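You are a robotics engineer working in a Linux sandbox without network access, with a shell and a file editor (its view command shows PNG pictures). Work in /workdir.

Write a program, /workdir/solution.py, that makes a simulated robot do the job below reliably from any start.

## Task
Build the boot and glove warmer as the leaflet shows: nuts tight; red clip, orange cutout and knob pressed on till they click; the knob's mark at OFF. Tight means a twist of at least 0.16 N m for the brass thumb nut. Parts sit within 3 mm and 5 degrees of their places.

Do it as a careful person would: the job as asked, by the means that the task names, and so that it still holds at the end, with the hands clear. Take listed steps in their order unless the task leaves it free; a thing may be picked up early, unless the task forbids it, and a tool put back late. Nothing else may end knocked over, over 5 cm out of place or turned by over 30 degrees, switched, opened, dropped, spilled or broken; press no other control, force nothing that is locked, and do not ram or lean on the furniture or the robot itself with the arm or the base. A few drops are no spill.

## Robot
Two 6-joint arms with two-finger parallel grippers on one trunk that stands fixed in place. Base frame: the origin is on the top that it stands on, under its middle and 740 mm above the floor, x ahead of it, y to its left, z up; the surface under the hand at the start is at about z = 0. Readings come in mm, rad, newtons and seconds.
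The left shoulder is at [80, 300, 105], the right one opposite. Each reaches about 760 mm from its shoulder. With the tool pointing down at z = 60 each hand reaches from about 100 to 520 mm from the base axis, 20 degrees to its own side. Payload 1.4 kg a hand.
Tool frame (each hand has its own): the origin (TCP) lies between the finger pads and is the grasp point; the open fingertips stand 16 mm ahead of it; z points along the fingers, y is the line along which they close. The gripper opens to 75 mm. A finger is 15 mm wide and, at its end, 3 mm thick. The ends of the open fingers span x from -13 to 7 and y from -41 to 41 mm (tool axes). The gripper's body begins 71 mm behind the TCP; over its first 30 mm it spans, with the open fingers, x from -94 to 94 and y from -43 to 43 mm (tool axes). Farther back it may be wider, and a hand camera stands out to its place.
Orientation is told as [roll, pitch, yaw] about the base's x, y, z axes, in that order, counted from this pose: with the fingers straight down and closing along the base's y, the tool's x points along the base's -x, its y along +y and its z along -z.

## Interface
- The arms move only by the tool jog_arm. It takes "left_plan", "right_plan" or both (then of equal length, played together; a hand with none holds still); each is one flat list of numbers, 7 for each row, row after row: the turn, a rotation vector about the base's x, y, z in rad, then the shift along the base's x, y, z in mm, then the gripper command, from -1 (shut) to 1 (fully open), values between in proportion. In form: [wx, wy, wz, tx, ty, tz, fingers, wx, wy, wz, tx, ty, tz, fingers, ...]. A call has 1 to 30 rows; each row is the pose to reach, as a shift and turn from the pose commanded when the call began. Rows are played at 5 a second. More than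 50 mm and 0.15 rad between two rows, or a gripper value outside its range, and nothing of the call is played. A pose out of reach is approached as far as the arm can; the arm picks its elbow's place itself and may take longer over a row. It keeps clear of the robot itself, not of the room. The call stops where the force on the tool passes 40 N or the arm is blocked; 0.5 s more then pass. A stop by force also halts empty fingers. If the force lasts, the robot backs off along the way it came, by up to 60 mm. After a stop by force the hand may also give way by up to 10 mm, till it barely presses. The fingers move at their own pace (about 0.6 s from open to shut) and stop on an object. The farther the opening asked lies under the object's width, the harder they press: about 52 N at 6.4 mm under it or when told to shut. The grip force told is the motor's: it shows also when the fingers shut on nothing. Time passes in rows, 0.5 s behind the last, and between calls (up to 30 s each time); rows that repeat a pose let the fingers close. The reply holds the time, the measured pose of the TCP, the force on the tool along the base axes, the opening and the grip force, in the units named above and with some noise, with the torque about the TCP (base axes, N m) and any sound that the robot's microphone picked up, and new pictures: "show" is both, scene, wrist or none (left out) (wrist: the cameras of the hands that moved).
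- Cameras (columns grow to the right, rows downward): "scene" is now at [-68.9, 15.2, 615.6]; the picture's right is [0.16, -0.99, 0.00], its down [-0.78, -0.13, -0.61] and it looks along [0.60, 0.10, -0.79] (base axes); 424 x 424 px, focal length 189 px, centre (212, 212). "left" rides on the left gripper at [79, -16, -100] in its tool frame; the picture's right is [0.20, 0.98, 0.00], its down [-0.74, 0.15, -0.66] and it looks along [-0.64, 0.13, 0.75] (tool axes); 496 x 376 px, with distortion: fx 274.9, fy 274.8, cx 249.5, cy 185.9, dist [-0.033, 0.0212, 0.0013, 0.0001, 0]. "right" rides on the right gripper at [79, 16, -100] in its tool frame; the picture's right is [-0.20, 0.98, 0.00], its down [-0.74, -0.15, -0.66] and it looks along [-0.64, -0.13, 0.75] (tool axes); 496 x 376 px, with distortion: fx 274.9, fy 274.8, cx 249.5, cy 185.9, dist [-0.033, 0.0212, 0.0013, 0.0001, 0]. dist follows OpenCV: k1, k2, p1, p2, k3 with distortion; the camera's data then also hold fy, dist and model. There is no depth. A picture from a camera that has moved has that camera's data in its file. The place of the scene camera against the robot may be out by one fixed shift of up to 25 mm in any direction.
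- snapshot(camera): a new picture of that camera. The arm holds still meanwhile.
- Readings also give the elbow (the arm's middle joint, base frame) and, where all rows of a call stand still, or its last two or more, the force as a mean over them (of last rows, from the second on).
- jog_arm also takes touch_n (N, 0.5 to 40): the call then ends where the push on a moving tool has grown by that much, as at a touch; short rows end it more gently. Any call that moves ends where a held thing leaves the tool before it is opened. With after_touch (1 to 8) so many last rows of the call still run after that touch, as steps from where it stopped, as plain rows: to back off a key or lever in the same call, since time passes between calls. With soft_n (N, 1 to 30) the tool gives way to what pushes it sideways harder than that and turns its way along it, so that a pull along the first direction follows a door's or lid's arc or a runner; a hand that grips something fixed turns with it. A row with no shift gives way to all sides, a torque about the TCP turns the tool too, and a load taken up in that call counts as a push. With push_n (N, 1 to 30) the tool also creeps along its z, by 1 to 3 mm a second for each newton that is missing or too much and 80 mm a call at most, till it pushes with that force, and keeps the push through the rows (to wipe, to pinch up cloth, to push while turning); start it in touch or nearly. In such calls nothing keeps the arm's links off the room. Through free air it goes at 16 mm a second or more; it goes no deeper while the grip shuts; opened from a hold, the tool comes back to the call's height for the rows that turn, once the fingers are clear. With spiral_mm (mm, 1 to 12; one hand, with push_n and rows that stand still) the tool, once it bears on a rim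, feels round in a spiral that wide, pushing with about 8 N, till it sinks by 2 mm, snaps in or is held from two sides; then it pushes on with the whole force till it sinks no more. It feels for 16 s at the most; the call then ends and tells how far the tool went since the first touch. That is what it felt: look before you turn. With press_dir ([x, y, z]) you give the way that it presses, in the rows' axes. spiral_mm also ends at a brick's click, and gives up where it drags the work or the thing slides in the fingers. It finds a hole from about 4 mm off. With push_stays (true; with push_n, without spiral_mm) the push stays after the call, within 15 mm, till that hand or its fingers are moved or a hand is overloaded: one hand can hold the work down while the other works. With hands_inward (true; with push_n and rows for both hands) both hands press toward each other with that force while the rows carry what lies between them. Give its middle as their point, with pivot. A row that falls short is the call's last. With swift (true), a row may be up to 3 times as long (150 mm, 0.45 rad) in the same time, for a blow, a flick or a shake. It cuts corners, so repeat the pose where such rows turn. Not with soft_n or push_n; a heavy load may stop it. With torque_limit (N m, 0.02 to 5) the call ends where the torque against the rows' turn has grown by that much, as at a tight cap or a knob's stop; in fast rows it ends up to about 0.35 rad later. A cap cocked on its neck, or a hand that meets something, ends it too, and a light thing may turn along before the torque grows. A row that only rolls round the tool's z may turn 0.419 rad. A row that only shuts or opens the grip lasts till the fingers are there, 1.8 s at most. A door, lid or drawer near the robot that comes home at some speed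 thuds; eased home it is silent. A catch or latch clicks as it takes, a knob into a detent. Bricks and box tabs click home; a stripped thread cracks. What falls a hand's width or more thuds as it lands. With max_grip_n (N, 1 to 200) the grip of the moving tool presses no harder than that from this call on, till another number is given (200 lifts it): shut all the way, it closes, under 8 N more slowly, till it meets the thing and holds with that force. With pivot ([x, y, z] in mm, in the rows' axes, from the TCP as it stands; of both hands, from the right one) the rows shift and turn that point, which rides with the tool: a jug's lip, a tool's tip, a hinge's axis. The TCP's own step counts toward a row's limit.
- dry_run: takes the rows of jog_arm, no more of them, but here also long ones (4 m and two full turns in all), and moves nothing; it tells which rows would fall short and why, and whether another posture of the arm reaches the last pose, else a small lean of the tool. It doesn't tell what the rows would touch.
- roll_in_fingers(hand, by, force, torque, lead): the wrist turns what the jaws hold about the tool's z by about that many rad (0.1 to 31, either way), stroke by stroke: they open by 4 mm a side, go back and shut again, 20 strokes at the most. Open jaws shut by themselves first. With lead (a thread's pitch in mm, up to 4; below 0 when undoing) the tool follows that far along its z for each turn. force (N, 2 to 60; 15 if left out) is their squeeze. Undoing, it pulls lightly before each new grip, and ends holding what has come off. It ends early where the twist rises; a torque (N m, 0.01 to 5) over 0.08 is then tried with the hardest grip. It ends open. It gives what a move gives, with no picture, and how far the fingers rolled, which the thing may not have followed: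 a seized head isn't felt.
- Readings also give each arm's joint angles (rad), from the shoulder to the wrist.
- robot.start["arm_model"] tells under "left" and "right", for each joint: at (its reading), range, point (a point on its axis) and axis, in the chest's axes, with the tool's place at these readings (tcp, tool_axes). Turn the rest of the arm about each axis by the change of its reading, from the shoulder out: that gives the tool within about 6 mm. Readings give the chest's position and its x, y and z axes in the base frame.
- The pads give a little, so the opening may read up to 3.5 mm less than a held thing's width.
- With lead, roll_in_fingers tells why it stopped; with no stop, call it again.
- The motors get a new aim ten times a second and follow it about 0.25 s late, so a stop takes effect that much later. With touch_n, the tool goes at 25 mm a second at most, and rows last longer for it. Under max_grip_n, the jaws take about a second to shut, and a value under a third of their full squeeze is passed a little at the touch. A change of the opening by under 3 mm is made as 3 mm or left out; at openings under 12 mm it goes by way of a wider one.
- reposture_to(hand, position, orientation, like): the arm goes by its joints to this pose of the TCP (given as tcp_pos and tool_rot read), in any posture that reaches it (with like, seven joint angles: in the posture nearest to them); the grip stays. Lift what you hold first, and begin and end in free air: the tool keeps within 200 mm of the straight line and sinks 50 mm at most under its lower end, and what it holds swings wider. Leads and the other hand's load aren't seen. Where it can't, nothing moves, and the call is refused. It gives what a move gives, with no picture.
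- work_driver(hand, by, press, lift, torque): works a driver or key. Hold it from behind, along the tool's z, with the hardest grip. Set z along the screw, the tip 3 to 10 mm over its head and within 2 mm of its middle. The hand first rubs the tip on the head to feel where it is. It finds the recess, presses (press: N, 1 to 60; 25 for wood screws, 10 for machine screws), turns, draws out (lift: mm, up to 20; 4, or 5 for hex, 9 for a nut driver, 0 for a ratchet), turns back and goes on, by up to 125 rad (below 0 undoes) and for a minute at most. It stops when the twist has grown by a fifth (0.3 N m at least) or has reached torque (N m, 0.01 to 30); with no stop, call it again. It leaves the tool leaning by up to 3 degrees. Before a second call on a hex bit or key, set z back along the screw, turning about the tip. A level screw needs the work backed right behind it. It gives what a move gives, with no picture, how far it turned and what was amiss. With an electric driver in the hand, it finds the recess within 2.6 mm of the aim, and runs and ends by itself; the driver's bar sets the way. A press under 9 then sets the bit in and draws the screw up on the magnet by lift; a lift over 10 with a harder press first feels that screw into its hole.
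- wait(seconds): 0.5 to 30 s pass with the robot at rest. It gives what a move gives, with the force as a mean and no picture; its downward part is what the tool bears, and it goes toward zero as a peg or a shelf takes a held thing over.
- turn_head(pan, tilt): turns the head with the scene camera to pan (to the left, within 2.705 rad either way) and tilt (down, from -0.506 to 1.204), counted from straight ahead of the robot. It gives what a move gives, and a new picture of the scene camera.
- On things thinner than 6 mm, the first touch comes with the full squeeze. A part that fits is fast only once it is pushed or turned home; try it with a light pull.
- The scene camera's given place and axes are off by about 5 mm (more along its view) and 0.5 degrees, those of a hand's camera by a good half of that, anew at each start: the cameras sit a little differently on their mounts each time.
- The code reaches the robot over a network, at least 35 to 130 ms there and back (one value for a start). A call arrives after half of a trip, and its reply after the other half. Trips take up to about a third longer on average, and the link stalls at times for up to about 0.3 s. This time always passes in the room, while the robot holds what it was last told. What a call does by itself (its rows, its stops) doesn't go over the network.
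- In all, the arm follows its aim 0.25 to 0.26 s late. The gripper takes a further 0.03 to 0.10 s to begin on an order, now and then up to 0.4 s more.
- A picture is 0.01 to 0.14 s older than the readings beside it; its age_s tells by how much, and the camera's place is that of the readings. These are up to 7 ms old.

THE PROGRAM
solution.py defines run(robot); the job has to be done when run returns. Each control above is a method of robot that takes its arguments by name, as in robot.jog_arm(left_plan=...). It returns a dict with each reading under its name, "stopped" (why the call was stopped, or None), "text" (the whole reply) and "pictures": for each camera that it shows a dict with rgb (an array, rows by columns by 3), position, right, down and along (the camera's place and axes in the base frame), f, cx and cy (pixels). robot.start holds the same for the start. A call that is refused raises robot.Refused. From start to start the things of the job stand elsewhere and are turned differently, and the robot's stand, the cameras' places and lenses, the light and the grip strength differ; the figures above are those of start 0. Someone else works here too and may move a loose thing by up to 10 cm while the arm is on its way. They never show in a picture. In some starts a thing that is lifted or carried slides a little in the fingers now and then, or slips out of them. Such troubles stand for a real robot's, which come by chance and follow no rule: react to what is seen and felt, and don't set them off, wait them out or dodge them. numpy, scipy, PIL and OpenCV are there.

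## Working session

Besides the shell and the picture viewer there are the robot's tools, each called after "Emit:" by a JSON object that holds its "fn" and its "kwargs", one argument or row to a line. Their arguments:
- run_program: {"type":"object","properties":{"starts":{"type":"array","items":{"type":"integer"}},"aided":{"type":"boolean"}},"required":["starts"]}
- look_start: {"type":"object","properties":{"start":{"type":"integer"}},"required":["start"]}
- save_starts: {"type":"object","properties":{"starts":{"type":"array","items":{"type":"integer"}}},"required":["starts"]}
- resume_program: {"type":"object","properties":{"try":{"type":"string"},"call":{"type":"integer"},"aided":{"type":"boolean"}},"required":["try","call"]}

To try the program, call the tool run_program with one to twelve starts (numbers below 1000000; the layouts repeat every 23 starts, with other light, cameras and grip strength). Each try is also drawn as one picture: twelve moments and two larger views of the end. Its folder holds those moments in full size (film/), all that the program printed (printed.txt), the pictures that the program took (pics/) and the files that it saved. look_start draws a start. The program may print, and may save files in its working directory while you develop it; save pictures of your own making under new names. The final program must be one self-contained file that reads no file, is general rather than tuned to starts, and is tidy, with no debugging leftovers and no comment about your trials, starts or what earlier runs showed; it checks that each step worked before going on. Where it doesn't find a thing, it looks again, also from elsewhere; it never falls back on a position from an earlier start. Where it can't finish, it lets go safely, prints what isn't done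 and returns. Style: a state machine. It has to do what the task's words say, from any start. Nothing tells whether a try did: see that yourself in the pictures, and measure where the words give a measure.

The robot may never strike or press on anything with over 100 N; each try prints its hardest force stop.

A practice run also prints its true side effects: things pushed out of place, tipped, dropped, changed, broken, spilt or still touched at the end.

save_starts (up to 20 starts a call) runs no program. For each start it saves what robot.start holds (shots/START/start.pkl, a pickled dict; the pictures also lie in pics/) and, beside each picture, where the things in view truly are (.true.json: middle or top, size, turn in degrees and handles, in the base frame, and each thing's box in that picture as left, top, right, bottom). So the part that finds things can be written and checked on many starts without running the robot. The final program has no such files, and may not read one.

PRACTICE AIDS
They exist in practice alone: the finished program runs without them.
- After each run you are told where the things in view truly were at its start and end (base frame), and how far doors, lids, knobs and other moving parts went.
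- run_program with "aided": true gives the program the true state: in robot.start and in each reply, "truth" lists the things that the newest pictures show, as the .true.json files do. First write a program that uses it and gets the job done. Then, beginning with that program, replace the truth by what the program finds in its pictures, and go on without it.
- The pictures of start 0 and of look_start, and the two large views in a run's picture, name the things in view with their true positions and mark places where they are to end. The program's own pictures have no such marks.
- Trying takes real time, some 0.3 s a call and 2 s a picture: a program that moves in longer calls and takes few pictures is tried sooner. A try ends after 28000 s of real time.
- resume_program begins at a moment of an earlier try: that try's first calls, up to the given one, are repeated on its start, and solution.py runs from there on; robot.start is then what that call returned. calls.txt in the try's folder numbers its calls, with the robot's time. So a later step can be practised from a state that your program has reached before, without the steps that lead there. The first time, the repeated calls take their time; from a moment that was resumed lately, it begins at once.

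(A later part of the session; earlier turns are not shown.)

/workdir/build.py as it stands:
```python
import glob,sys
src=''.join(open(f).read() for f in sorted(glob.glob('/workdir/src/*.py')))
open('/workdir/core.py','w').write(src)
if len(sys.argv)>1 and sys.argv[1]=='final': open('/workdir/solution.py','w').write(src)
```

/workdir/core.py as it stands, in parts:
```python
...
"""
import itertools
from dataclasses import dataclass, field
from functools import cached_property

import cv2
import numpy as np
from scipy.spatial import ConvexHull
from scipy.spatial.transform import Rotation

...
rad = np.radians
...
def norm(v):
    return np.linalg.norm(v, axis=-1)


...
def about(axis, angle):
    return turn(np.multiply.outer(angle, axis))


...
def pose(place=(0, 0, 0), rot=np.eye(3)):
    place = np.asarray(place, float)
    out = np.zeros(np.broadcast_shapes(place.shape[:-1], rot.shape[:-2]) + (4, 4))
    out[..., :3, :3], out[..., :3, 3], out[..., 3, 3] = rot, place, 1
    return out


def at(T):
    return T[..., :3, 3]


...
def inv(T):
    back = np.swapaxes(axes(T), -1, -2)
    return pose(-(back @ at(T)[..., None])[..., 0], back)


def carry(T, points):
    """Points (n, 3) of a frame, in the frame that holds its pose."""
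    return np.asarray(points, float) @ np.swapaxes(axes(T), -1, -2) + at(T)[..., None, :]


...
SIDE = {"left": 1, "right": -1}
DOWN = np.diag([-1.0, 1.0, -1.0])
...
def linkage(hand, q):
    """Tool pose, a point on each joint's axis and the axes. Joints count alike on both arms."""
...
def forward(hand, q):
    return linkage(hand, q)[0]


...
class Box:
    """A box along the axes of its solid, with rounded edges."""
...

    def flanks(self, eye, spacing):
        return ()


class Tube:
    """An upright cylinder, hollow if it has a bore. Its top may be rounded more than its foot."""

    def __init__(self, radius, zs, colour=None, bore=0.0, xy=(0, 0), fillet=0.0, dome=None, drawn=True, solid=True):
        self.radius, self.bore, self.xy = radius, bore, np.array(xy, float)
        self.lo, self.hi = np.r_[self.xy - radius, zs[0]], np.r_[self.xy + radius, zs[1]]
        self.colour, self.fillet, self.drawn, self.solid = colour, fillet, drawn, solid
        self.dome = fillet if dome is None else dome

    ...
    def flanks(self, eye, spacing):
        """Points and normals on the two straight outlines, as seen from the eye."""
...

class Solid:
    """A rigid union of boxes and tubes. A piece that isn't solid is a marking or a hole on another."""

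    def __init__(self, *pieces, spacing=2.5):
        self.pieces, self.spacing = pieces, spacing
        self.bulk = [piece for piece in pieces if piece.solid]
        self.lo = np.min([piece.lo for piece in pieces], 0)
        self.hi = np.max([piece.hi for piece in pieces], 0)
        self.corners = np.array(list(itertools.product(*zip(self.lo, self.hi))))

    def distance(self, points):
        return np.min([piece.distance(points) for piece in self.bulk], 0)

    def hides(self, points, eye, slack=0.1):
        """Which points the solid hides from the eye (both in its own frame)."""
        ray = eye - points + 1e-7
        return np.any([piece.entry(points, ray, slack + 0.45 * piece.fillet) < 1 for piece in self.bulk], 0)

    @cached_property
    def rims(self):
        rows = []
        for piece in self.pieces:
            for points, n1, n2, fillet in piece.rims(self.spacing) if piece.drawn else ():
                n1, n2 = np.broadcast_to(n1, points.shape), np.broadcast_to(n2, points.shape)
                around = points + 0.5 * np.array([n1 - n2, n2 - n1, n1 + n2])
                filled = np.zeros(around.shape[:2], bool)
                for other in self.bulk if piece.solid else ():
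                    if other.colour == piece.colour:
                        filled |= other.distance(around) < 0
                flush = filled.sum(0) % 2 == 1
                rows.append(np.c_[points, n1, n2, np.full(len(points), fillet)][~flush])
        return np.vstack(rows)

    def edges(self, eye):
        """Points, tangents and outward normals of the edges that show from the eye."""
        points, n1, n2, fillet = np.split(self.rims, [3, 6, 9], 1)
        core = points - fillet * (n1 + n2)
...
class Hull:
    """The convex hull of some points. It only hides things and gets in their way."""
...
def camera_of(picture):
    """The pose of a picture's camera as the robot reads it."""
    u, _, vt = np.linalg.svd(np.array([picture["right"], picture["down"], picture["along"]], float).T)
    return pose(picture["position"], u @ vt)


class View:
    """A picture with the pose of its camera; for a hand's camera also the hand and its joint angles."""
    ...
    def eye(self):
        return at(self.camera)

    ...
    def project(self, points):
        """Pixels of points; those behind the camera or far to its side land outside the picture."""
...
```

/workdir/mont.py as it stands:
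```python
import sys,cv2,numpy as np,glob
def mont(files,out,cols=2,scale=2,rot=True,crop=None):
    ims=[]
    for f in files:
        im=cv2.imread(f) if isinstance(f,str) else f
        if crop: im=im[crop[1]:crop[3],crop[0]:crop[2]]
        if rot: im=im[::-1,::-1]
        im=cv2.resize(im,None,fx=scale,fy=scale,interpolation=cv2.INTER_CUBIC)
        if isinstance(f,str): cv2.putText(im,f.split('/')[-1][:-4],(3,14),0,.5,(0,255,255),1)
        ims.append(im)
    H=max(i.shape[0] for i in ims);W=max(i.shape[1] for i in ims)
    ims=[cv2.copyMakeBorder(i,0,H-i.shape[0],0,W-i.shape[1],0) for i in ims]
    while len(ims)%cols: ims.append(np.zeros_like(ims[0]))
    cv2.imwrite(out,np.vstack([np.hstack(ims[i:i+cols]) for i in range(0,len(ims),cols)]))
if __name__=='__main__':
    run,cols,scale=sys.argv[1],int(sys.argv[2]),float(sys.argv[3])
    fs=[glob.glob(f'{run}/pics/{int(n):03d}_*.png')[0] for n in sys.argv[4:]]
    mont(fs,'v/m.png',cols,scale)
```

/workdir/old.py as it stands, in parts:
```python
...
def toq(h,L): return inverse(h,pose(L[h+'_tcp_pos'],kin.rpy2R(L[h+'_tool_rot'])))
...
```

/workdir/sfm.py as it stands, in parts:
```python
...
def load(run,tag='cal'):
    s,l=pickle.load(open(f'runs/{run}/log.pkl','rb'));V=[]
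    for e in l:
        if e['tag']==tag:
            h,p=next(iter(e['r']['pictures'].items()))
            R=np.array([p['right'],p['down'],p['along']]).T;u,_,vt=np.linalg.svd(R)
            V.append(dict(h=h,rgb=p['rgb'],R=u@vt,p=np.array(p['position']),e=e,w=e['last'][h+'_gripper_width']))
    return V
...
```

```bash
cd /workdir && head -75 runs/008_start0/printed.txt | cut -c1-200; python3 - <<'E'
import pickle
s,l=pickle.load(open('runs/008_start0/log.pkl','rb'))
for e in l[-8:]:
    r=e['r'];print({k:v for k,v in e['k'].items() if 'plan' not in k},r['right_tcp_pos'],r['right_force'],r.get('right_mean force'),r['stopped'],[k for k in r if k not in s])
E
```

```text
alt30-5 mean [-1.29 -0.    2.66 -0.44  1.31  0.45] sd [1.43 1.58 1.54 2.17 2.09 2.09]
alt45-10 mean [-1.58  0.59  1.    1.18  1.24 -1.37] sd [1.05 1.38 2.33 1.88 1.54 2.65]
alt20 mean [-2.5  -0.88  4.62 -4.74 -4.1  -6.84] sd [1.72 1.14 1.44 1.71 1.42 2.07]
dbl22-6 mean [-1.31 -0.51  2.13 -0.51  1.02 -1.74] sd [0.72 2.84 3.33 2.02 1.67 2.26]
dbl16-8 mean [-0.84  1.67  1.94 -0.82  1.42 -1.89] sd [1.57 2.42 2.5  1.19 1.5  2.04]
repeat
 [[-4.   -1.59  2.17 -0.52  3.24  0.98]
 [-1.89 -5.44  7.45 -1.89  2.64 -1.85]
 [-2.38 -1.48  4.44 -2.27 -2.01 -0.39]
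 [ 0.19 -0.48  2.78 -0.96  1.03  4.06]
 [ 2.83 -0.11  5.56 -0.35  3.19  2.64]
 [ 2.51 -5.38  3.05  0.67  0.76  4.46]]
pulse 8 [-0.75 -0.55  0.44  0.58 -4.13 -0.75]
pulse 12 [-2.02  1.59 -0.61  0.95  0.63  1.89]
pulse 16 [ 2.66  2.73 -3.22  4.84  6.07  7.4 ]
pulse 20 [ 2.22  2.75 -2.85  6.56  5.73  4.98]
pulse 24 [-0.86  2.68 -1.16  3.36  1.52  0.05]
pulse 28 [ 1.12 10.72 -8.53  6.57  2.91 -0.05]
pulse -8 [-1.52  1.31 -0.33  1.8   2.37  0.41]
pulse -12 [-0.58 -2.28  3.19 -2.89 -0.3  -0.53]
pulse -16 [-0.03  0.81  0.89 -2.65 -0.83 -3.94]
pulse -20 [-3.27 -1.95  2.09 -0.08 -1.14 -6.17]
pulse -24 [-6.21 -4.37  6.95 -8.82 -7.66 -9.89]
pulse -28 [-5.   -6.35  7.49 -5.59 -4.92 -6.76]
pulse2 8 [-3.5  -1.3   1.5   0.91 -0.77  0.46]
pulse2 10 [ 1.24  2.   -1.76  3.65  1.12  3.08]
pulse2 12 [ 1.49  0.08 -0.46  1.94  3.69  2.41]
pulse2 14 [-0.88  7.07 -6.12  8.92  1.75  2.85]
pulse2 16 [-1.73  2.91 -3.64  7.22  4.67 -0.86]
pulse2 18 [ 1.33  7.05 -5.95  8.22  6.68  3.1 ]
pulse2 -8 [ 0.81 -0.91  0.82 -0.15  2.12  0.8 ]
pulse2 -10 [ 0.45  0.32 -0.28 -0.04  0.07  0.44]
pulse2 -12 [-1.02 -0.17  2.07 -2.54 -3.58 -2.97]
pulse2 -14 [-4.08 -5.1   6.31 -4.41 -7.26 -4.94]
pulse2 -16 [-5.9  -2.66  4.64 -3.31 -5.52 -1.85]
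pulse2 -18 [-4.14 -4.88  6.59 -3.56 -1.28 -6.01]
20 [200.4, -479.8, 24.3] [-0.2, 0.7, 1.1] [0.06, 0.0, 0.03] [ -3.13 -13.86  -6.34  13.06  -7.    -1.1 ]
15 [201.0, -480.4, 19.1] [-0.5, 0.1, 0.8] [0.09, 0.0, 0.03] [ -2.23 -11.99  -7.45  10.9   -5.56  -0.2 ]
10 [200.7, -480.3, 17.5] [0.0, 0.0, 5.3] [0.07, -0.03, 0.07] [ -2.54 -19.94 -14.27  25.68  -5.58  -2.5 ]
5 [200.7, -480.4, 17.3] [0.1, -0.6, 10.5] [0.12, 0.03, -0.01] [ -2.81 -30.67 -24.66  45.39  -5.58  -2.77]
0 [200.5, -480.6, 17.1] [1.4, 0.3, 15.9] [0.11, 0.08, 0.04] [ -4.14 -40.56 -35.87  66.49  -5.57  -2.1 ]
-10 [200.2, -481.1, 16.5] [2.8, 1.0, 24.7] [0.14, 0.06, 0.01] [ -0.97 -60.59 -56.37 107.1    2.96   2.04]
-20 [197.8, -479.1, 13.3] [2.9, 2.5, 30.5] [0.1, 0.08, 0.08] [  0.11 -77.2  -68.23 149.06   6.31   4.11]
-30 [198.0, -479.0, 12.8] [2.7, 4.5, 37.8] [0.11, 0.05, 0.02] [   8.84 -100.44  -85.99  191.09   18.28   11.81]
-10 [200.4, -480.8, 16.7] [1.1, 3.5, 23.3] [0.04, 0.07, 0.01] [  9.95 -61.91 -54.   104.33  17.97  13.8 ]
10 [200.3, -480.5, 17.6] [1.2, 2.3, 6.0] [-0.1, -0.01, -0.02] [  8.69 -22.04 -10.09  20.47  15.13  12.58]
30 [197.4, -478.6, 27.0] [3.5, -0.7, -2.3] [-0.1, -0.04, -0.06] [ 6.74  5.94 10.64 -5.62 16.03 10.79]
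STOP 122 jog_arm stopped in row 5 (right hand): the force on the tool changed by as much as was asked; the commanded pose now lies on the row's line, as far along as the tool got
clock: 238.8
left_tcp_pos: [399.3, 294.6, 114.8]
left_tool_rot: [-0.011, 0.003, 0.004]
left_force: [0.2, 0.1, 0.7]
left_moment: [0.0, 0.01, 0.0]
left_gripper_width: 74.9
left_gripper_force: 0.0
left_joint angles: [0.009, 0.438, 0.0, 1.33, 1.375, 1.56, 0.012]
left_elbow: [192.0, 299.0, 344.1]
right_tcp_pos: [198.4, -480.6, 18.2]
right_tool_rot: [-0.014, 0.01, -0.004]
right_force: [0.0, 0.5, 0.2]
right_moment: [0.0, 0.02, 0.01]
right_gripper_width: 0.0
right_gripper_force: 40.4
right_joint angles: [-0.77, 0.037, 0.0, 2.229, 0.873, 1.588, -0.766]
right_elbow: [80.9, -321.0, 369.0]
right joints allow a turn about the tool's z of: [3.142, -1.222]
chest position: [-0.2, 0.0, 104.9]
chest axes: [[1.0, 0.0, 0.0], [0.0, 1.0, 0.0], [0.0, 0.0, 1.0]]
head pan, tilt: [0.164, 0.911]
stopped in row 5 (right hand): the force on the tool changed by as much as was asked; the commanded pose now lies on the row's line, as far along as the tool got
clock: 240.0
left_tcp_pos: [399.3, 294.6, 114.8]
left_tool_rot: [-0.011, 0.003, 0.004]
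left_force: [-0.2, 0.2, 0.1]
left_mean force: [-0.19, 0.15, 0.01]
{} [197.4, -478.6, 27.0] [3.5, -0.7, -2.3] [1.45, 0.23, -2.36] None ['left_mean force', 'right_mean force', "right joints allow a turn about the tool's z of"]
{'touch_n': 5} [198.4, -480.6, 18.2] [0.0, 0.5, 0.2] None stopped in row 5 (right hand): the force on the tool changed by as much as was asked; the commanded pose now lies on the row's line, as far along as the tool got ["right joints allow a turn about the tool's z of", 'stopped in row 5 (right hand)']
{} [198.9, -480.1, 18.0] [-1.0, 1.5, -0.1] [-0.29, 1.2, 0.12] None ['left_mean force', 'right_mean force', "right joints allow a turn about the tool's z of"]
{} [197.9, -478.8, 42.9] [0.0, 0.4, -2.1] [0.31, 0.17, -2.16] None ['left_mean force', 'right_mean force', "right joints allow a turn about the tool's z of"]
{} [200.3, -481.1, 26.5] [-0.1, 0.1, 0.7] [0.0, 0.35, 1.89] None ['left_mean force', 'right_mean force', "right joints allow a turn about the tool's z of"]
{'push_n': 15} [199.8, -480.8, 17.0] [0.8, -0.3, 17.5] [0.8, 0.67, 14.59] None ['left_mean force', 'right_mean force', "right joints allow a turn about the tool's z of"]
{} [199.8, -480.8, 17.0] [0.9, 0.6, 17.2] [0.79, 0.31, 17.06] None ['left_mean force', 'right_mean force', "right joints allow a turn about the tool's z of"]
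{} [196.6, -477.4, 24.9] [1.7, -1.0, -1.5] [0.78, -0.25, -2.47] None ['left_mean force', 'right_mean force', "right joints allow a turn about the tool's z of"]
```

```bash
cd /workdir && python3 - <<'E'
from mont import mont
import cv2
ims=[]
for s in list(range(23))+[23]:
    import pickle
    d=pickle.load(open(f'shots/{s}/start.pkl','rb'));im=d['pictures']['scene']['rgb'][70:350,:,::-1].copy();cv2.putText(im,f"{s} {d['head pan, tilt']}",(3,14),0,.5,(0,255,255),1);ims.append(im)
mont(ims,'v/m.png',4,1,rot=False)
E
cat shots/0/pics/000_left.json; cat shots/0/pics/000_scene.json
```

```text
{"position": [321.4, 278.7, 215.3], "right": [-0.2072, 0.9783, -0.0098], "down": [0.7398, 0.1633, 0.6527], "along": [0.6401, 0.1279, -0.7575], "f": 274.9, "cx": 249.5, "cy": 185.9, "fy": 274.8, "dist": [-0.033, 0.0212, 0.0013, 0.0001, 0], "model": "radial", "age_s": 0.115}{"position": [-68.9, 15.2, 615.6], "right": [0.1638, -0.9865, 0.0], "down": [-0.7797, -0.1294, -0.6127], "along": [0.6044, 0.1003, -0.7903], "f": 189.4, "cx": 212.0, "cy": 212.0, "age_s": 0.106}
```

View /workdir/v/m.png

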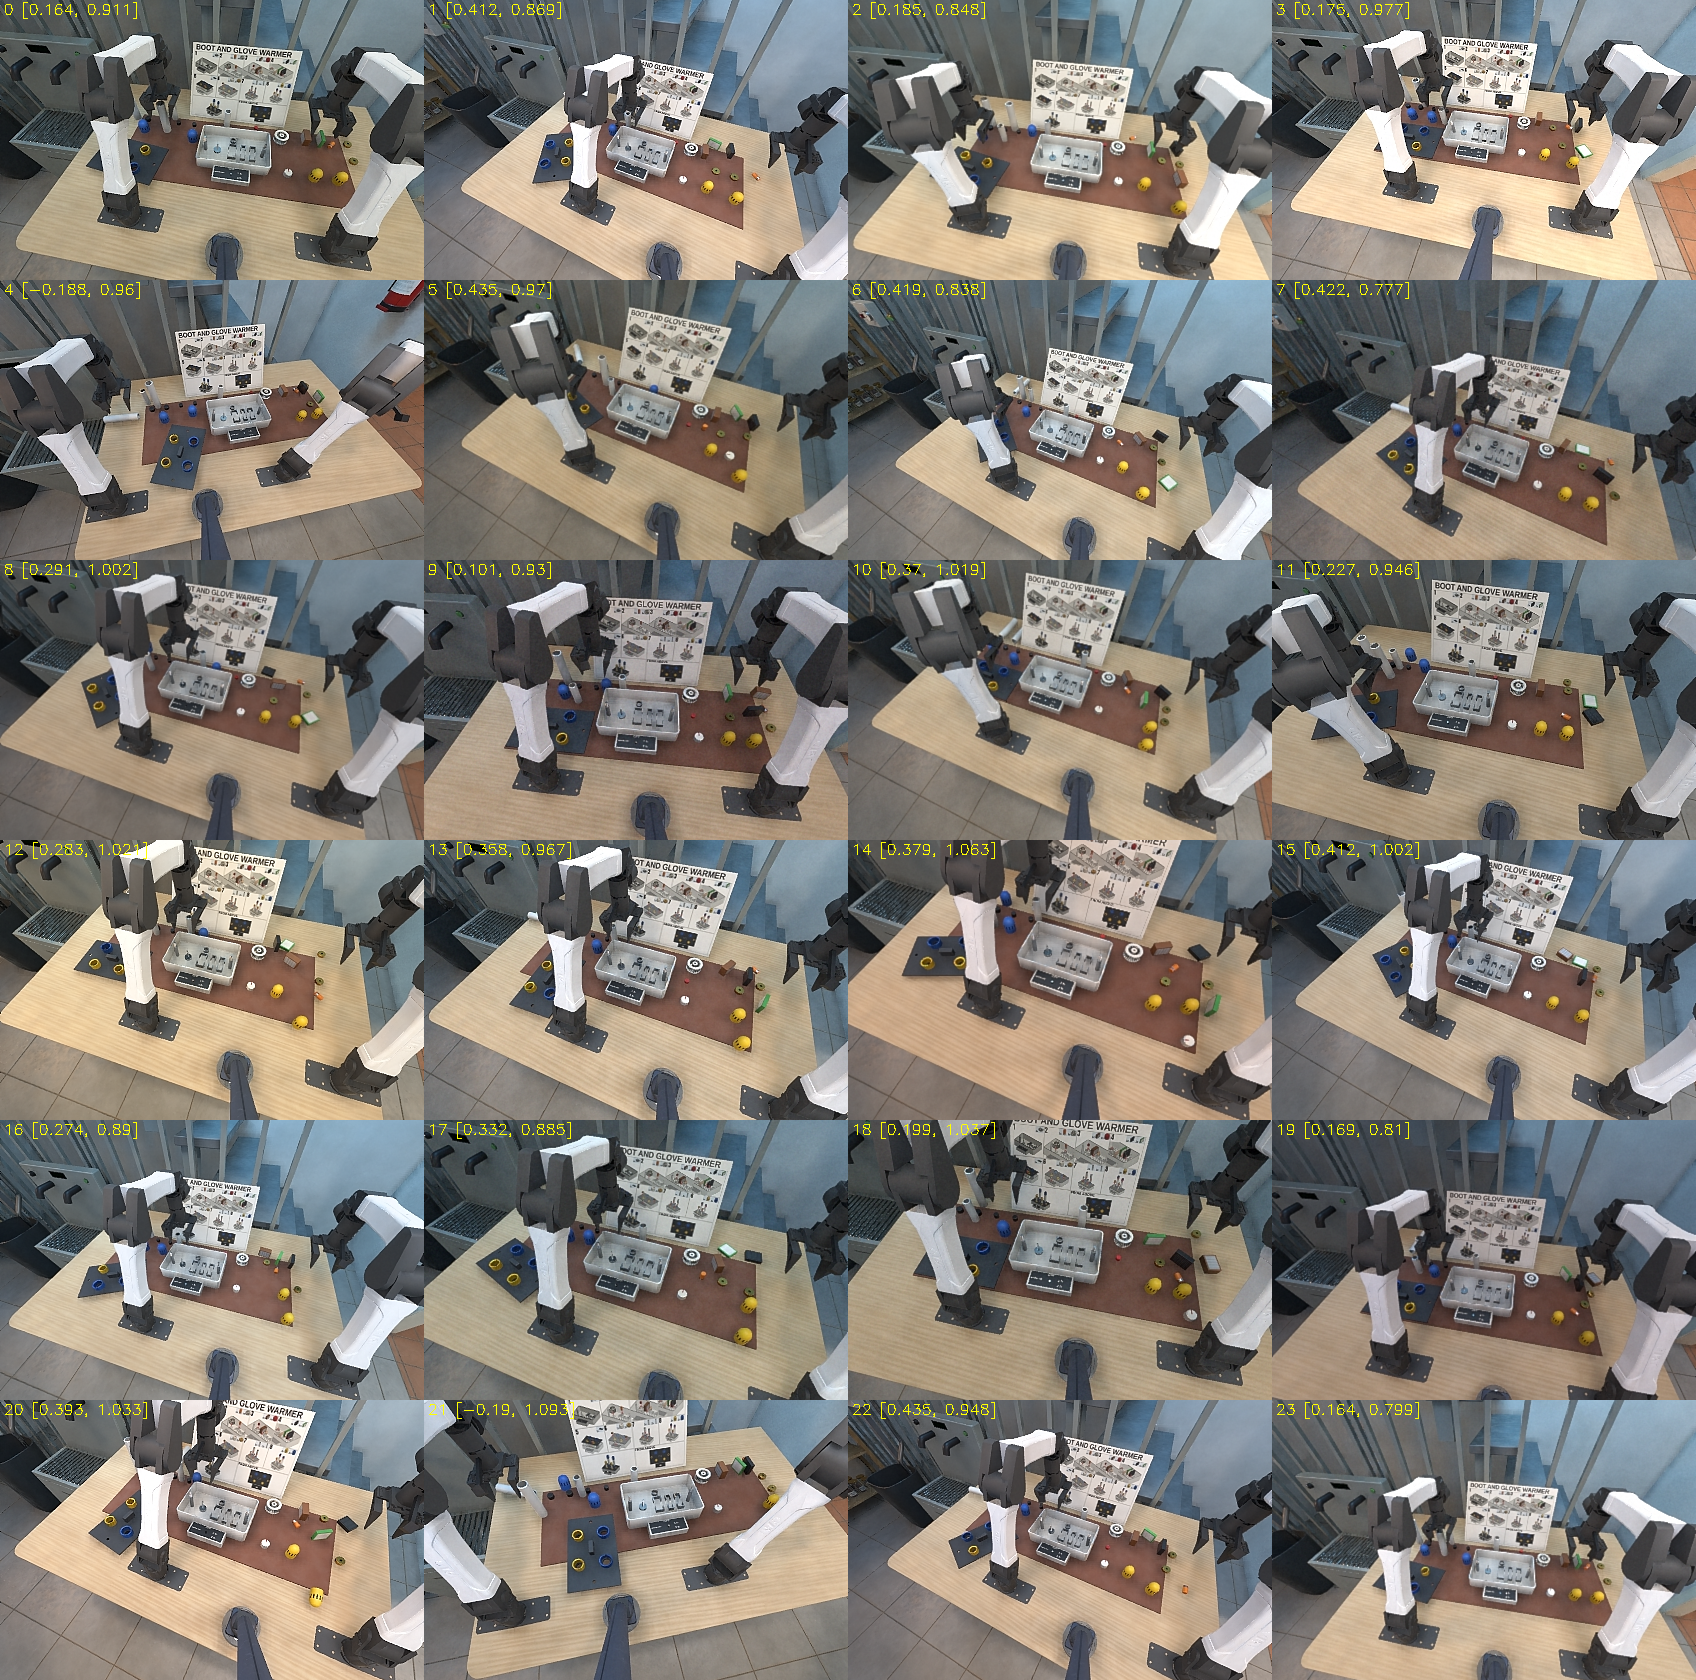

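```bash
cd /workdir && python3 - <<'E'
from old import *
for s in range(40):
    d=pickle.load(open(f'shots/{s}/start.pkl','rb'))
    p=d['pictures']
    if s<24: print(s,d['left_tcp_pos'],d['left_tool_rot'],d['right_tcp_pos'],d['right_tool_rot'],p['scene']['f'],p['left']['f'],p['left']['rgb'].shape,p['right']['f'],at(inv(forward('left',toq('left',d)))@camera_of(p['left'])))
import fitgeo as F
ims=[]
for s,cy in [(3,105),(4,-195),(21,-295),(12,205)]:
    d=pickle.load(open(f'shots/{s}/start.pkl','rb'));p=d['pictures']['scene'];v=View(p,camera_of(p))
    xs=np.arange(500,-550,-2.5);ys=np.arange(900,-900,-2.5);Yg,Xg=np.meshgrid(ys,xs);u=v.project(np.stack([Xg+345,Yg+cy,Xg*0],-1)).astype(np.float32)
    im=cv2.remap(v.rgb[:,:,::-1],u[...,0],u[...,1],cv2.INTER_CUBIC)
    for y in range(-800,801,100):
        for x in range(-500,401,100): cv2.circle(im,(int((900-y)/2.5),int((500-x)/2.5)),1+2*(x==0 and y==0),(0,0,255),-1)
    ims.append(im)
from mont import mont
mont(ims,'v/m.png',2,1,rot=False)
E
```

```text
0 [399.4, 294.4, 114.7] [-0.011, 0.003, 0.004] [398.1, -294.5, 121.9] [0.012, 0.023, -0.002] 189.4 274.9 (376, 496, 3) 274.9 [  78.36  -16.49 -100.19]
1 [397.1, 293.7, 115.3] [-0.012, 0.012, 0.0] [398.7, -294.4, 120.8] [0.01, 0.019, -0.002] 167.4 274.9 (376, 496, 3) 274.9 [  79.21  -16.51 -100.47]
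2 [304.5, 412.6, 115.5] [-0.002, 0.009, 0.009] [398.3, -295.0, 120.8] [0.01, 0.021, -0.002] 179.9 274.9 (376, 496, 3) 274.9 [  78.15  -16.11 -100.57]
3 [396.8, 294.6, 115.5] [-0.011, 0.012, 0.002] [398.5, -295.4, 120.4] [0.009, 0.019, -0.007] 162.7 274.9 (376, 496, 3) 274.9 [  78.25  -15.95 -100.7 ]
4 [398.0, 294.8, 115.0] [-0.011, 0.009, 0.004] [190.3, -629.9, 117.4] [-0.013, -0.002, -0.007] 159.4 274.9 (376, 496, 3) 274.9 [  78.77  -16.69 -100.42]
5 [244.7, 491.4, 114.6] [0.0, 0.005, 0.004] [398.9, -294.4, 121.1] [0.009, 0.019, -0.002] 172.4 274.9 (376, 496, 3) 274.9 [  78.77  -16.49 -100.51]
6 [239.3, 495.1, 106.4] [-0.003, 0.005, 0.003] [400.2, -294.9, 120.2] [0.01, 0.014, -0.005] 158.0 274.9 (376, 496, 3) 274.9 [  78.35  -16.07 -100.56]
7 [396.4, 295.0, 114.8] [-0.009, 0.014, 0.002] [398.7, -294.9, 120.4] [0.009, 0.021, -0.004] 179.1 274.9 (376, 496, 3) 274.9 [  78.75  -16.55 -100.46]
8 [397.3, 294.1, 114.8] [-0.011, 0.012, 0.0] [400.5, -294.7, 120.0] [0.01, 0.012, -0.002] 175.1 274.9 (376, 496, 3) 274.9 [  79.12  -15.51 -100.69]
9 [389.0, 220.3, 125.6] [-0.01, 0.009, -0.002] [398.8, -294.8, 120.8] [0.01, 0.021, -0.003] 195.1 274.9 (376, 496, 3) 274.9 [  78.98  -16.86 -100.23]
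10 [255.7, 479.9, 114.5] [-0.007, 0.005, 0.004] [398.8, -295.4, 120.8] [0.012, 0.021, 0.019] 170.7 274.9 (376, 496, 3) 274.9 [  79.17  -16.29 -100.59]
11 [236.1, 497.6, 119.4] [0.0, 0.009, 0.003] [398.3, -295.1, 121.2] [0.01, 0.024, -0.005] 202.6 274.9 (376, 496, 3) 274.9 [  78.56  -15.87 -100.7 ]
12 [398.5, 294.4, 115.5] [-0.01, 0.003, 0.005] [397.9, -294.9, 120.6] [0.01, 0.023, 0.0] 187.2 274.9 (376, 496, 3) 274.9 [  78.48  -16.52 -100.5 ]
13 [397.4, 293.7, 115.8] [-0.012, 0.009, 0.0] [398.2, -295.6, 121.0] [0.007, 0.023, -0.004] 193.3 274.9 (376, 496, 3) 274.9 [  79.31  -16.4  -100.1 ]
14 [396.9, 295.2, 114.7] [-0.009, 0.014, 0.005] [398.8, -294.2, 120.6] [0.012, 0.023, -0.003] 217.7 274.9 (376, 496, 3) 274.9 [  78.4   -16.02 -100.67]
15 [399.0, 295.4, 104.2] [-0.007, 0.001, 0.004] [394.2, -295.0, 127.7] [0.009, 0.032, -0.004] 180.1 274.9 (376, 496, 3) 274.9 [  78.96  -16.39 -100.51]
16 [397.6, 293.9, 115.9] [-0.012, 0.009, 0.0] [398.3, -293.9, 120.9] [0.014, 0.021, 0.002] 161.0 274.9 (376, 496, 3) 274.9 [  78.71  -16.   -100.31]
17 [391.6, 294.6, 119.1] [-0.009, 0.035, 0.0] [398.5, -295.3, 120.4] [0.003, 0.021, -0.005] 213.8 274.9 (376, 496, 3) 274.9 [  78.47  -16.31 -100.57]
18 [396.5, 294.1, 122.0] [-0.012, 0.014, 0.0] [399.0, -294.2, 120.7] [0.012, 0.017, 0.0] 214.4 274.9 (376, 496, 3) 274.9 [  79.22  -16.21 -100.41]
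19 [398.5, 294.1, 111.4] [-0.011, 0.007, 0.004] [399.3, -294.7, 119.3] [0.011, 0.018, -0.002] 179.1 274.9 (376, 496, 3) 274.9 [  79.27  -16.19 -100.28]
20 [399.4, 294.7, 113.0] [-0.009, 0.002, 0.002] [398.2, -295.5, 120.5] [0.012, 0.026, 0.019] 195.4 274.9 (376, 496, 3) 274.9 [  78.53  -16.75 -100.7 ]
21 [398.0, 294.4, 115.6] [-0.01, 0.007, 0.002] [189.2, -630.9, 117.6] [-0.016, 0.004, -0.009] 194.2 274.9 (376, 496, 3) 274.9 [  78.84  -15.65 -100.6 ]
22 [391.5, 294.5, 118.1] [-0.011, 0.031, 0.002] [399.2, -296.8, 120.3] [-0.005, 0.019, -0.002] 170.5 274.9 (376, 496, 3) 274.9 [  77.99  -16.16 -100.66]
23 [399.0, 294.5, 114.5] [-0.011, 0.003, 0.004] [398.1, -294.5, 121.8] [0.012, 0.023, -0.002] 161.2 274.9 (376, 496, 3) 274.9 [  79.06  -16.49 -100.59]
```

View /workdir/v/m.png

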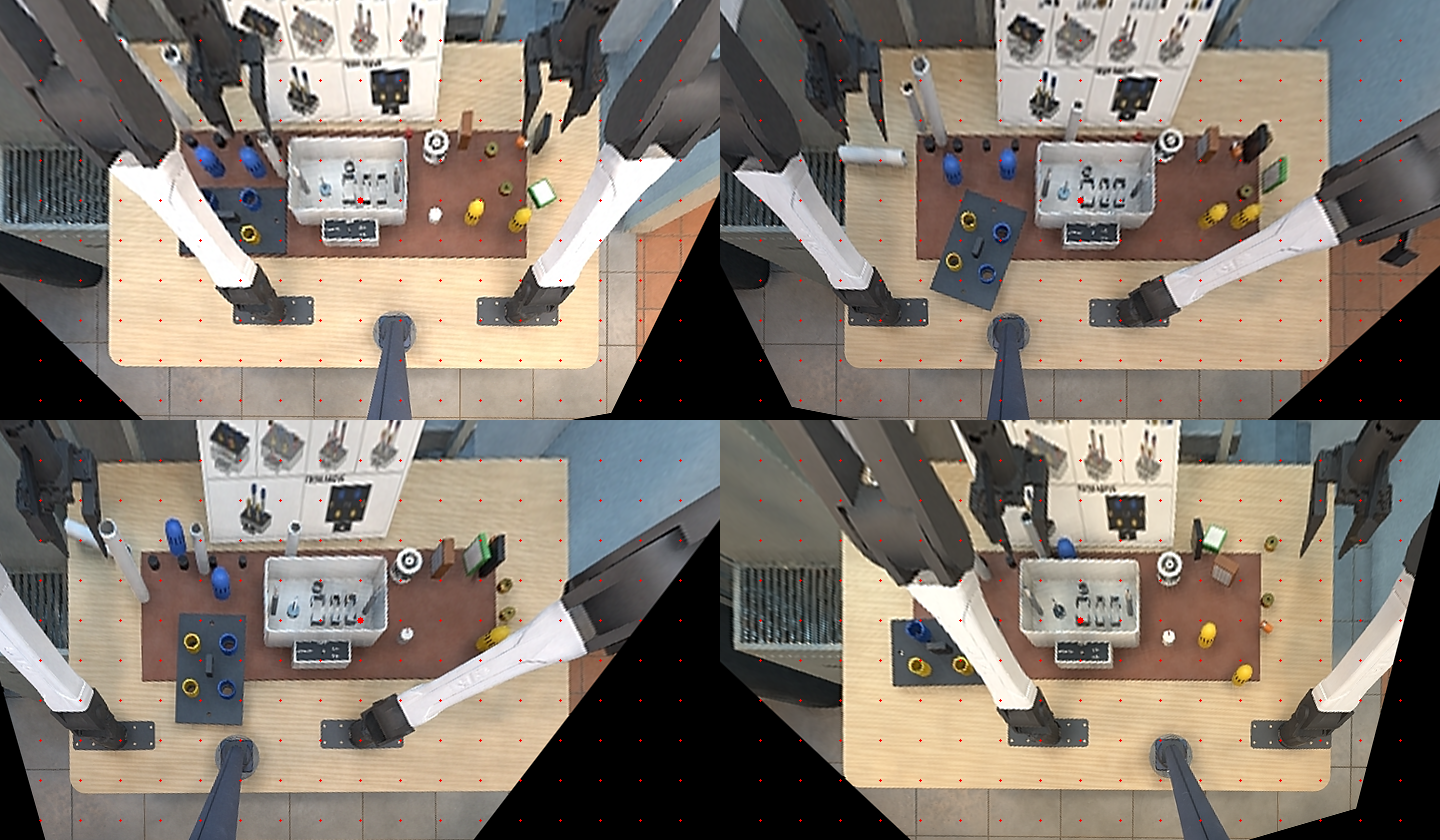

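```bash
cd /workdir && cat > src/c_models.py <<'E'


# ---------------------------------------------------------------- the fixtures, in the frame of the case's middle

BOARD_TOP = 6.0
FLOOR, RIM, CONSOLE_TOP, GUIDE_TOP, STUD_TOP = 12.0, 66.0, 36.0, 28.0, 88.0
SPINDLE, SOCKET, SHAFT = (0, 62), (54, 5), (-110, 0)
STUDS = ((0, 108), (0, -108))
HEATER_SLOT, DUST_SLOT, CHARCOAL_SLOT = (5, 12.6), (-36, 6.6), (-72, 8.6)
TABLE = np.array([[-410, -605], [380, 605]])


def case_solid():
    pieces = [Box((-130, -80), (-65, 65), (BOARD_TOP, CONSOLE_TOP), "white", fillet=1.0),
              Box((-127, -82), (-60, 60), (CONSOLE_TOP - 0.01, CONSOLE_TOP), "black", solid=False),
              Box((-76, 76), (-126, 126), (BOARD_TOP, FLOOR), drawn=False),
              Tube(14, (FLOOR, 22), xy=SPINDLE), Tube(3, (22, 56), xy=SPINDLE),
              Tube(11.5, (FLOOR, 22), bore=8.5, xy=SOCKET), Tube(3, (CONSOLE_TOP, 46), xy=SHAFT)]
    for s in (-1, 1):
        pieces += [Box((76 * s, 80 * s), (-120, 120), (BOARD_TOP, RIM), "white", fillet=1.0),
                   Box((-70, 70), (126 * s, 130 * s), (BOARD_TOP, RIM), "white", fillet=1.0)]
        pieces += [Tube(10, (BOARD_TOP, RIM), "white", xy=(70 * s, 120 * t), drawn=False) for t in (-1, 1)]
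        for y, half in (HEATER_SLOT, DUST_SLOT, CHARCOAL_SLOT):
            pieces.append(Box((28.6 * s, 31.6 * s), (y - half - 3, y + half + 3), (FLOOR, GUIDE_TOP), "guide"))
            pieces += [Box((12.4 * s, 28.6 * s), (y + half * t, y + (half + 3) * t), (FLOOR, GUIDE_TOP), "guide")
                       for t in (-1, 1)]
    for stud in STUDS:
        pieces += [Tube(7, (FLOOR, RIM), xy=stud), Tube(4, (RIM, STUD_TOP), xy=stud)]
    return Solid(*pieces, spacing=3.0)


CASE = case_solid()
BOARD = Solid(Box((-155, 155), (-425, 425), (0, BOARD_TOP), "board"), spacing=8.0)
PEGS = Solid(*[Tube(radius, (BOARD_TOP, 22), "black", xy=(120, y), fillet=1.0)
               for y, radius in ((180, 9.3), (250, 9.3), (320, 12.3), (390, 12.3))])

# The leaflet leans back on its stand; its frame lies under the middle of its lower edge.
LEAN = about(Y, rad(24))
SHEET = Solid(Box((0, 3), (-210, 210), (0, 297), "white"), spacing=10.0)
LEAFLET = Solid(Hull([corner for y in (-210, 210) for corner in ((0, y, 0), LEAN @ (0, y, 297), (190, y, 0))]))
LEAFLET_PLACE = pose((181, 3, 0))

# The head's post and the arms' feet, in the base frame.
TRUNK = Solid(Tube(48, (0, 30)), Box((-110, 25), (-30, 30), (0, 700)),
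              *[piece for side in (-1, 1) for piece in (Box((22, 96), (198 * side, 402 * side), (0, 22)),
                                                        Tube(58, (0, 140), xy=(60, 300 * side)))])


# ---------------------------------------------------------------- the hand

# A finger in sections: tool z, front and back along tool x, thickness.
FINGER = np.array([[16.5, 6.5, -6, 2.8], [-12, 6.5, -25, 6.6], [-48, 7, -58, 23], [-64, 8.5, -94, 24]])
WIDEST = 75.0


def hand_solid(opening):
    pieces = [Hull(list(itertools.product((8.5, -94), (-62, 62), (-63, -100))))]
    for side, k in itertools.product((-1, 1), range(len(FINGER) - 1)):
        pieces.append(Hull([(x, side * (opening / 2 + y), z) for z, front, back, thick in FINGER[k:k + 2]
                            for x in (front, back) for y in (0, thick)]))
    return Solid(*pieces)


@cache
def hand_balls(hand, opening):
    """Rows of centre and radius that fill the hand, in the tool's frame."""
    balls = []
    for z in (15, 11, 7, 2, -3, -9, -15, -22, -30, -39, -49, -58):
        front, back, thick = (np.interp(-z, -FINGER[:, 0], column) for column in FINGER.T[1:])
        count = int((front - back - thick) / max(4.5, 0.7 * thick)) + 2
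        balls += [(x, side * (opening + thick) / 2, z, thick / 2) for side in (-1, 1)
                  for x in np.linspace(back + thick / 2, front - thick / 2, count)]
    half = max(46, opening / 2 + 24)
    balls += [(x, y, -82, 19) for x in (-76, -54, -32, -10) for y in np.linspace(18 - half, half - 18, 4)]
    balls += [(x, y, z, 4) for x in (-91, 6) for y in np.linspace(3 - half, half - 3, 5) for z in (-67, -97)]
    lens, side = np.array([79, -16 * SIDE[hand], -100]), SIDE[hand]
    sides = np.array([[0.2 * side, 0.98, 0], [-0.74, 0.15 * side, -0.66], [-0.64, 0.13 * side, 0.75]])
    balls += [(*(lens + np.array(corner) @ sides), 9)
              for corner in itertools.product((-15, 0, 15), (-15, 0, 15), (-5, -19))]
    balls += [(-44, 0, -122, 44), (-44, 0, -166, 50), (10, -6 * side, -118, 26), (48, -12 * side, -120, 26)]
    return np.array(balls)


def arm_balls(hand, q, opening, load=None):
    """Centres (..., n, 3) and radii of the balls that fill an arm, its hand and a load (balls in the tool's frame)."""
    tool, joints, _ = linkage(hand, q)
    riding = hand_balls(hand, round(opening))
    riding = riding if load is None else np.vstack([riding, load])
    shares = np.array([[0.4, 0.6, 0, 0], [0, 1, 0, 0], [0, 0.75, 0.25, 0], [0, 0.5, 0.5, 0], [0, 0.25, 0.75, 0],
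                       [0, 0, 1, 0]])
    centres = np.concatenate([shares @ joints[..., 1:5, :], carry(tool, riding[:, :3])], -2)
    return centres, np.r_[[50, 70, 60, 55, 50, 48], riding[:, 3]]


# ---------------------------------------------------------------- the parts, each upright on its own origin

UPRIGHT, UPSIDE_DOWN, ON_ITS_SIDE, ON_ITS_END = np.eye(3), about(X, np.pi), about(X, np.pi / 2), about(Y, np.pi / 2)
ALL_ROUND = about(Z, rad(np.arange(0, 360, 15)))
HALF_TURNS = np.array([np.eye(3), about(Z, np.pi), about(X, np.pi), about(Y, np.pi)])


class Kind:
    """A kind of part: its solid, the turns that leave it alike, the ways it can lie and be held.

    A hold is a direction of closing (a turn about the part's z), a width, heights on the part's axis and depths
    in the fingers. The grasps come as an array of tool poses: one row for each way of holding, with its alike copies.
    """

    def __init__(self, name, solid, alike, rests, holds, pitches=np.arange(-135, 136, 7.5)):
        self.name, self.solid, self.rests, self.holds, self.pitches = name, solid, rests, holds, pitches
        self.colour = solid.pieces[0].colour
        self.middle = (solid.lo + solid.hi) / 2
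        self.size = solid.hi - solid.lo
        self.round = isinstance(solid.pieces[0], Tube)
        self.alike = pose(self.middle - alike @ self.middle, alike)

    @cached_property
    def grasps(self):
        """Tool poses in the part's frame, widths and costs."""
        rows = []
        for yaw, width, heights, depths in self.holds:
            for height, depth, pitch in itertools.product(heights, depths, rad(self.pitches)):
                rot = about(Z, yaw) @ about(Y, pitch) @ DOWN
                tool = pose(height * Z - rot @ (-1.5, 0, depth), rot)
                balls = hand_balls("left", round(width + 8))
                if (self.solid.distance(carry(tool, balls[:, :3])) - balls[:, 3]).min() > 3:
                    rows.append((self.alike @ tool, width, 0.03 * depth + 0.1 * heights.index(height)))
        return tuple(np.array(column) for column in zip(*rows))

    def resting(self, rot, middle, ground):
        """The pose in which the part, turned by rot, lies on the ground with its middle over a point."""
        if self.round:
            height = (abs(rot[2, 2]) * self.size[2] + np.sqrt(max(0, 1 - rot[2, 2] ** 2)) * self.size[0]) / 2
        else:
            height = np.abs(rot[2]) @ self.size / 2
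        return pose(np.r_[middle[:2], ground + height] - rot @ self.middle, rot)

    def middle_of(self, T):
        return carry(T, [self.middle])[..., 0, :]


def block(name, colour, thickness, height, face):
    solid = Solid(Box((-28, 28), (-thickness / 2, thickness / 2), (0, height), colour, fillet=1.0),
                  Box((-24.5, 24.5), (-thickness / 2 - 0.02, thickness / 2 + 0.02), (3.5, height - 3.5), face,
                      drawn=False, solid=False))
    holds = [(0, thickness, [height - 12, height - 6], [6]),
             (np.pi / 2, 56, [height - 12, height / 2], [6, 11, 14, 16])]
    return Kind(name, solid, HALF_TURNS, (UPRIGHT, ON_ITS_SIDE, ON_ITS_END), holds)


def pipe(name, radius, length):
    solid = Solid(Tube(radius, (0, length), "white", bore=radius - 3, fillet=1.0), spacing=3.0)
    holds = [(0, 2 * radius, [length - 14, length - 35, length / 2], [2, 10])]
    return Kind(name, solid, np.concatenate([ALL_ROUND, ALL_ROUND @ UPSIDE_DOWN]), (UPRIGHT, ON_ITS_SIDE), holds)


def nozzle(name, colour, radius):
    solid = Solid(Tube(radius, (0, 52), colour, fillet=0.5, dome=radius - 1.5),
                  Tube(radius + 0.02, (15, 26), "mixed", drawn=False, solid=False))
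    return Kind(name, solid, ALL_ROUND, (UPRIGHT, ON_ITS_SIDE), [(0, 2 * radius, [27, 18], [2, 9])])


EVERY_WAY = (UPRIGHT, ON_ITS_SIDE, UPSIDE_DOWN)
CUTOUT = Kind("orange cutout", Solid(Tube(8, (0, 30), "orange", fillet=1.0),
                                     Tube(8.02, (3, 11), "mixed", solid=False), spacing=1.5),
              ALL_ROUND, EVERY_WAY, [(0, 16, [22, 26, 15], [8, 11, 13])])
FAN = Kind("fan wheel", Solid(Tube(28, (26.5, 28), "white", bore=20), Tube(28, (0, 1.5), "white"),
                              Tube(8.7, (1.5, 28), "white", bore=3.7), Tube(27, (1.5, 26.5), bore=21, drawn=False)),
           ALL_ROUND, EVERY_WAY, [(0, 56, [16, 21], [6, 11])])
HEATER = block("heater", "copper", 24, 40, "mixed")
CLIP = Kind("red clip", Solid(Tube(8, (0, 12), "red", fillet=1.0), spacing=1.5),
            ALL_ROUND, EVERY_WAY, [(0, 16, [7, 9], [11, 13])])
DUST_FILTER = block("dust filter", "green", 12, 46, "white")
CHARCOAL_FILTER = block("charcoal filter", "black", 16, 46, "black")
DECK_TOP = RIM + 4
LONG_SOCKETS, SHORT_SOCKETS = ((42, 52), (42, -52)), ((-42, 52), (-42, -52))
DECK = Kind("deck", Solid(Box((-80, 80), (-130, 130), (0, 4), "black"),
                          Box((-7, 7), (-22, 22), (4, 32), "black", fillet=2.5, drawn=False),
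                          *[Tube(20, (4, 24), "blue", bore=16.5, xy=xy, fillet=0.5) for xy in LONG_SOCKETS],
                          *[Tube(17, (4, 24), "yellow", bore=13.5, xy=xy, fillet=0.5) for xy in SHORT_SOCKETS],
                          *[Tube(5, (3.99, 4), xy=xy, solid=False) for xy in STUDS], spacing=3.5),
            HALF_TURNS[:1], (UPRIGHT,), [(yaw, 14, [17], [6]) for yaw in (np.pi / 2, -np.pi / 2)],
            np.arange(-45, 46, 7.5))
KNOB = Kind("knob", Solid(Tube(13.8, (0, 19), "white", fillet=0.5),
                          Box((1.5, 13), (-1.3, 1.3), (18.99, 19.02), "red", solid=False), spacing=2.0),
            HALF_TURNS[:1], EVERY_WAY, [(yaw, 28, [11], [10]) for yaw in rad(np.arange(0, 360, 15))],
            np.arange(-135, 136, 15))
NUT = Kind("thumb nut", Solid(Tube(14.8, (5, 16), "brass", bore=4.2, fillet=0.5), Tube(10, (0, 5), "brass", bore=4.2),
                              spacing=2.0),
           ALL_ROUND, EVERY_WAY, [(0, 30, [10], [10, 13])])
SHORT_PIPE, LONG_PIPE = pipe("short pipe", 13, 90), pipe("long pipe", 16, 150)
YELLOW_NOZZLE, BLUE_NOZZLE = nozzle("yellow nozzle", "yellow", 17), nozzle("blue nozzle", "blue", 20)


@dataclass(eq=False)
class Step:
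    """A part to fit: its seat in the case's frame, how deep it goes in, and the push that takes it home."""
    kind: Kind
    seat: np.ndarray
    depth: float
    push: float


NOZZLE_DEPTH = 20.0
STEPS = [Step(CUTOUT, pose((*SOCKET, FLOOR)), 10, 28),
         Step(FAN, pose((*SPINDLE, 22)), 34, 8),
         Step(HEATER, pose((0, HEATER_SLOT[0], FLOOR)), 16, 8),
         Step(CLIP, pose((*SPINDLE, 50)), 6, 28),
         Step(DUST_FILTER, pose((0, DUST_SLOT[0], FLOOR)), 16, 8),
         Step(CHARCOAL_FILTER, pose((0, CHARCOAL_SLOT[0], FLOOR)), 16, 8),
         Step(DECK, pose((0, 0, RIM)), 22, 5),
         Step(KNOB, pose((*SHAFT, CONSOLE_TOP + 1)), 9, 28),
         *[Step(NUT, pose((*xy, DECK_TOP)), 18, 3) for xy in STUDS],
         *[Step(SHORT_PIPE, pose((*xy, DECK_TOP)), 20, 20) for xy in SHORT_SOCKETS],
         *[Step(LONG_PIPE, pose((*xy, DECK_TOP)), 20, 20) for xy in LONG_SOCKETS],
         *[Step(YELLOW_NOZZLE, pose((*xy, DECK_TOP + 90 - NOZZLE_DEPTH)), NOZZLE_DEPTH, 20) for xy in SHORT_SOCKETS],
         *[Step(BLUE_NOZZLE, pose((*xy, DECK_TOP + 150 - NOZZLE_DEPTH)), NOZZLE_DEPTH, 20) for xy in LONG_SOCKETS]]
KIT = Counter(step.kind for step in STEPS)
E
python3 - <<'E'
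s=open('/workdir/src/a_head.py').read()
s=s.replace("import itertools\nfrom dataclasses import dataclass, field\nfrom functools import cached_property\n","import itertools\nfrom collections import Counter\nfrom dataclasses import dataclass, field\nfrom functools import cache, cached_property\n")
s=s.replace("from scipy.spatial import ConvexHull\n","from scipy.sparse.csgraph import dijkstra\nfrom scipy.spatial import ConvexHull\n")
open('/workdir/src/a_head.py','w').write(s)
s=open('/workdir/src/b_solid.py').read()
s=s.replace('''    def flanks(self, eye, spacing):
        return ()
''','''    def flanks(self, eye, spacing):
        return ()

    def skin(self, spacing):
        """Points spread over the faces, and their normals."""
        size = self.hi - self.lo
        for k, side in itertools.product(range(3), (0, 1)):
            counts = np.where(np.arange(3) == k, 1, np.ceil(size / spacing)).astype(int)
            shares = (np.indices(counts).reshape(3, -1).T + 0.5) / counts
            shares[:, k] = side
            yield self.lo + shares * size, (2 * side - 1) * np.eye(3)[k]
''')
s=s.replace('''

class Solid:''','''
    def skin(self, spacing):
        """Points spread over the outside, and their normals."""
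        def spread(low, high):
            count = int(np.ceil((high - low) / spacing))
            return low + (high - low) * (np.arange(count) + 0.5) / max(count, 1)

        dome = self.dome if self.dome > 3 else 0
        low, high = self.lo[2], self.hi[2]
        profile = [(self.radius, z, 1, 0) for z in spread(low, high - dome)]
        profile += [(r, low, 0, -1) for r in spread(self.bore, self.radius)]
        profile += [(r, high, 0, 1) for r in spread(self.bore, self.radius - dome)]
        profile += [(self.radius - dome * (1 - np.cos(a)), high - dome * (1 - np.sin(a)), np.cos(a), np.sin(a))
                    for a in spread(0, dome * np.pi / 2) / max(dome, 1)]
        for r, z, out, up in profile:
            radial = about(Z, spread(0, 2 * np.pi * r) / r) @ X
            yield np.r_[self.xy, z] + r * radial, out * radial + up * Z


class Solid:''')
s=s.replace('''    @cached_property
    def rims(self):''','''    @cached_property
    def balls(self):
        """Rows of centre and radius along the solid's outside, to keep it clear of things."""
        spacing = np.clip(norm(self.hi - self.lo) / 10, 6, 16)
        points = [points for piece in self.bulk for found in (piece.rims(spacing), piece.skin(1.5 * spacing))
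                  for points, *_ in found]
        points = np.vstack(points)
        return np.c_[points, np.zeros(len(points))]

    @cached_property
    def rims(self):''')
s+='''

class Balls:
    """Balls that get in the way of things."""
    solid = True

    def __init__(self, centres, radii):
        self.centres, self.radii = centres, radii
        self.lo, self.hi = (centres - radii[:, None]).min(0), (centres + radii[:, None]).max(0)

    def distance(self, points):
        return (norm(points[..., None, :] - self.centres) - self.radii).min(-1)
'''
open('/workdir/src/b_solid.py','w').write(s)
E
python3 build.py; python3 - <<'E'
import time
from core import *
for k in KIT:
    t=time.time();g=k.grasps;print(k.name,g[0].shape,len(k.solid.balls),round(time.time()-t,2))
print(hand_balls('left',30).shape)
E
```

```text
orange cutout (333, 24, 4, 4) 54 0.02
fan wheel (148, 24, 4, 4) 387 0.02
heater (370, 4, 4, 4) 164 0.02
red clip (148, 24, 4, 4) 42 0.01
dust filter (370, 4, 4, 4) 156 0.02
charcoal filter (370, 4, 4, 4) 156 0.02Traceback (most recent call last):
  File "<stdin>", line 4, in <module>
IndexError: tuple index out of range
```

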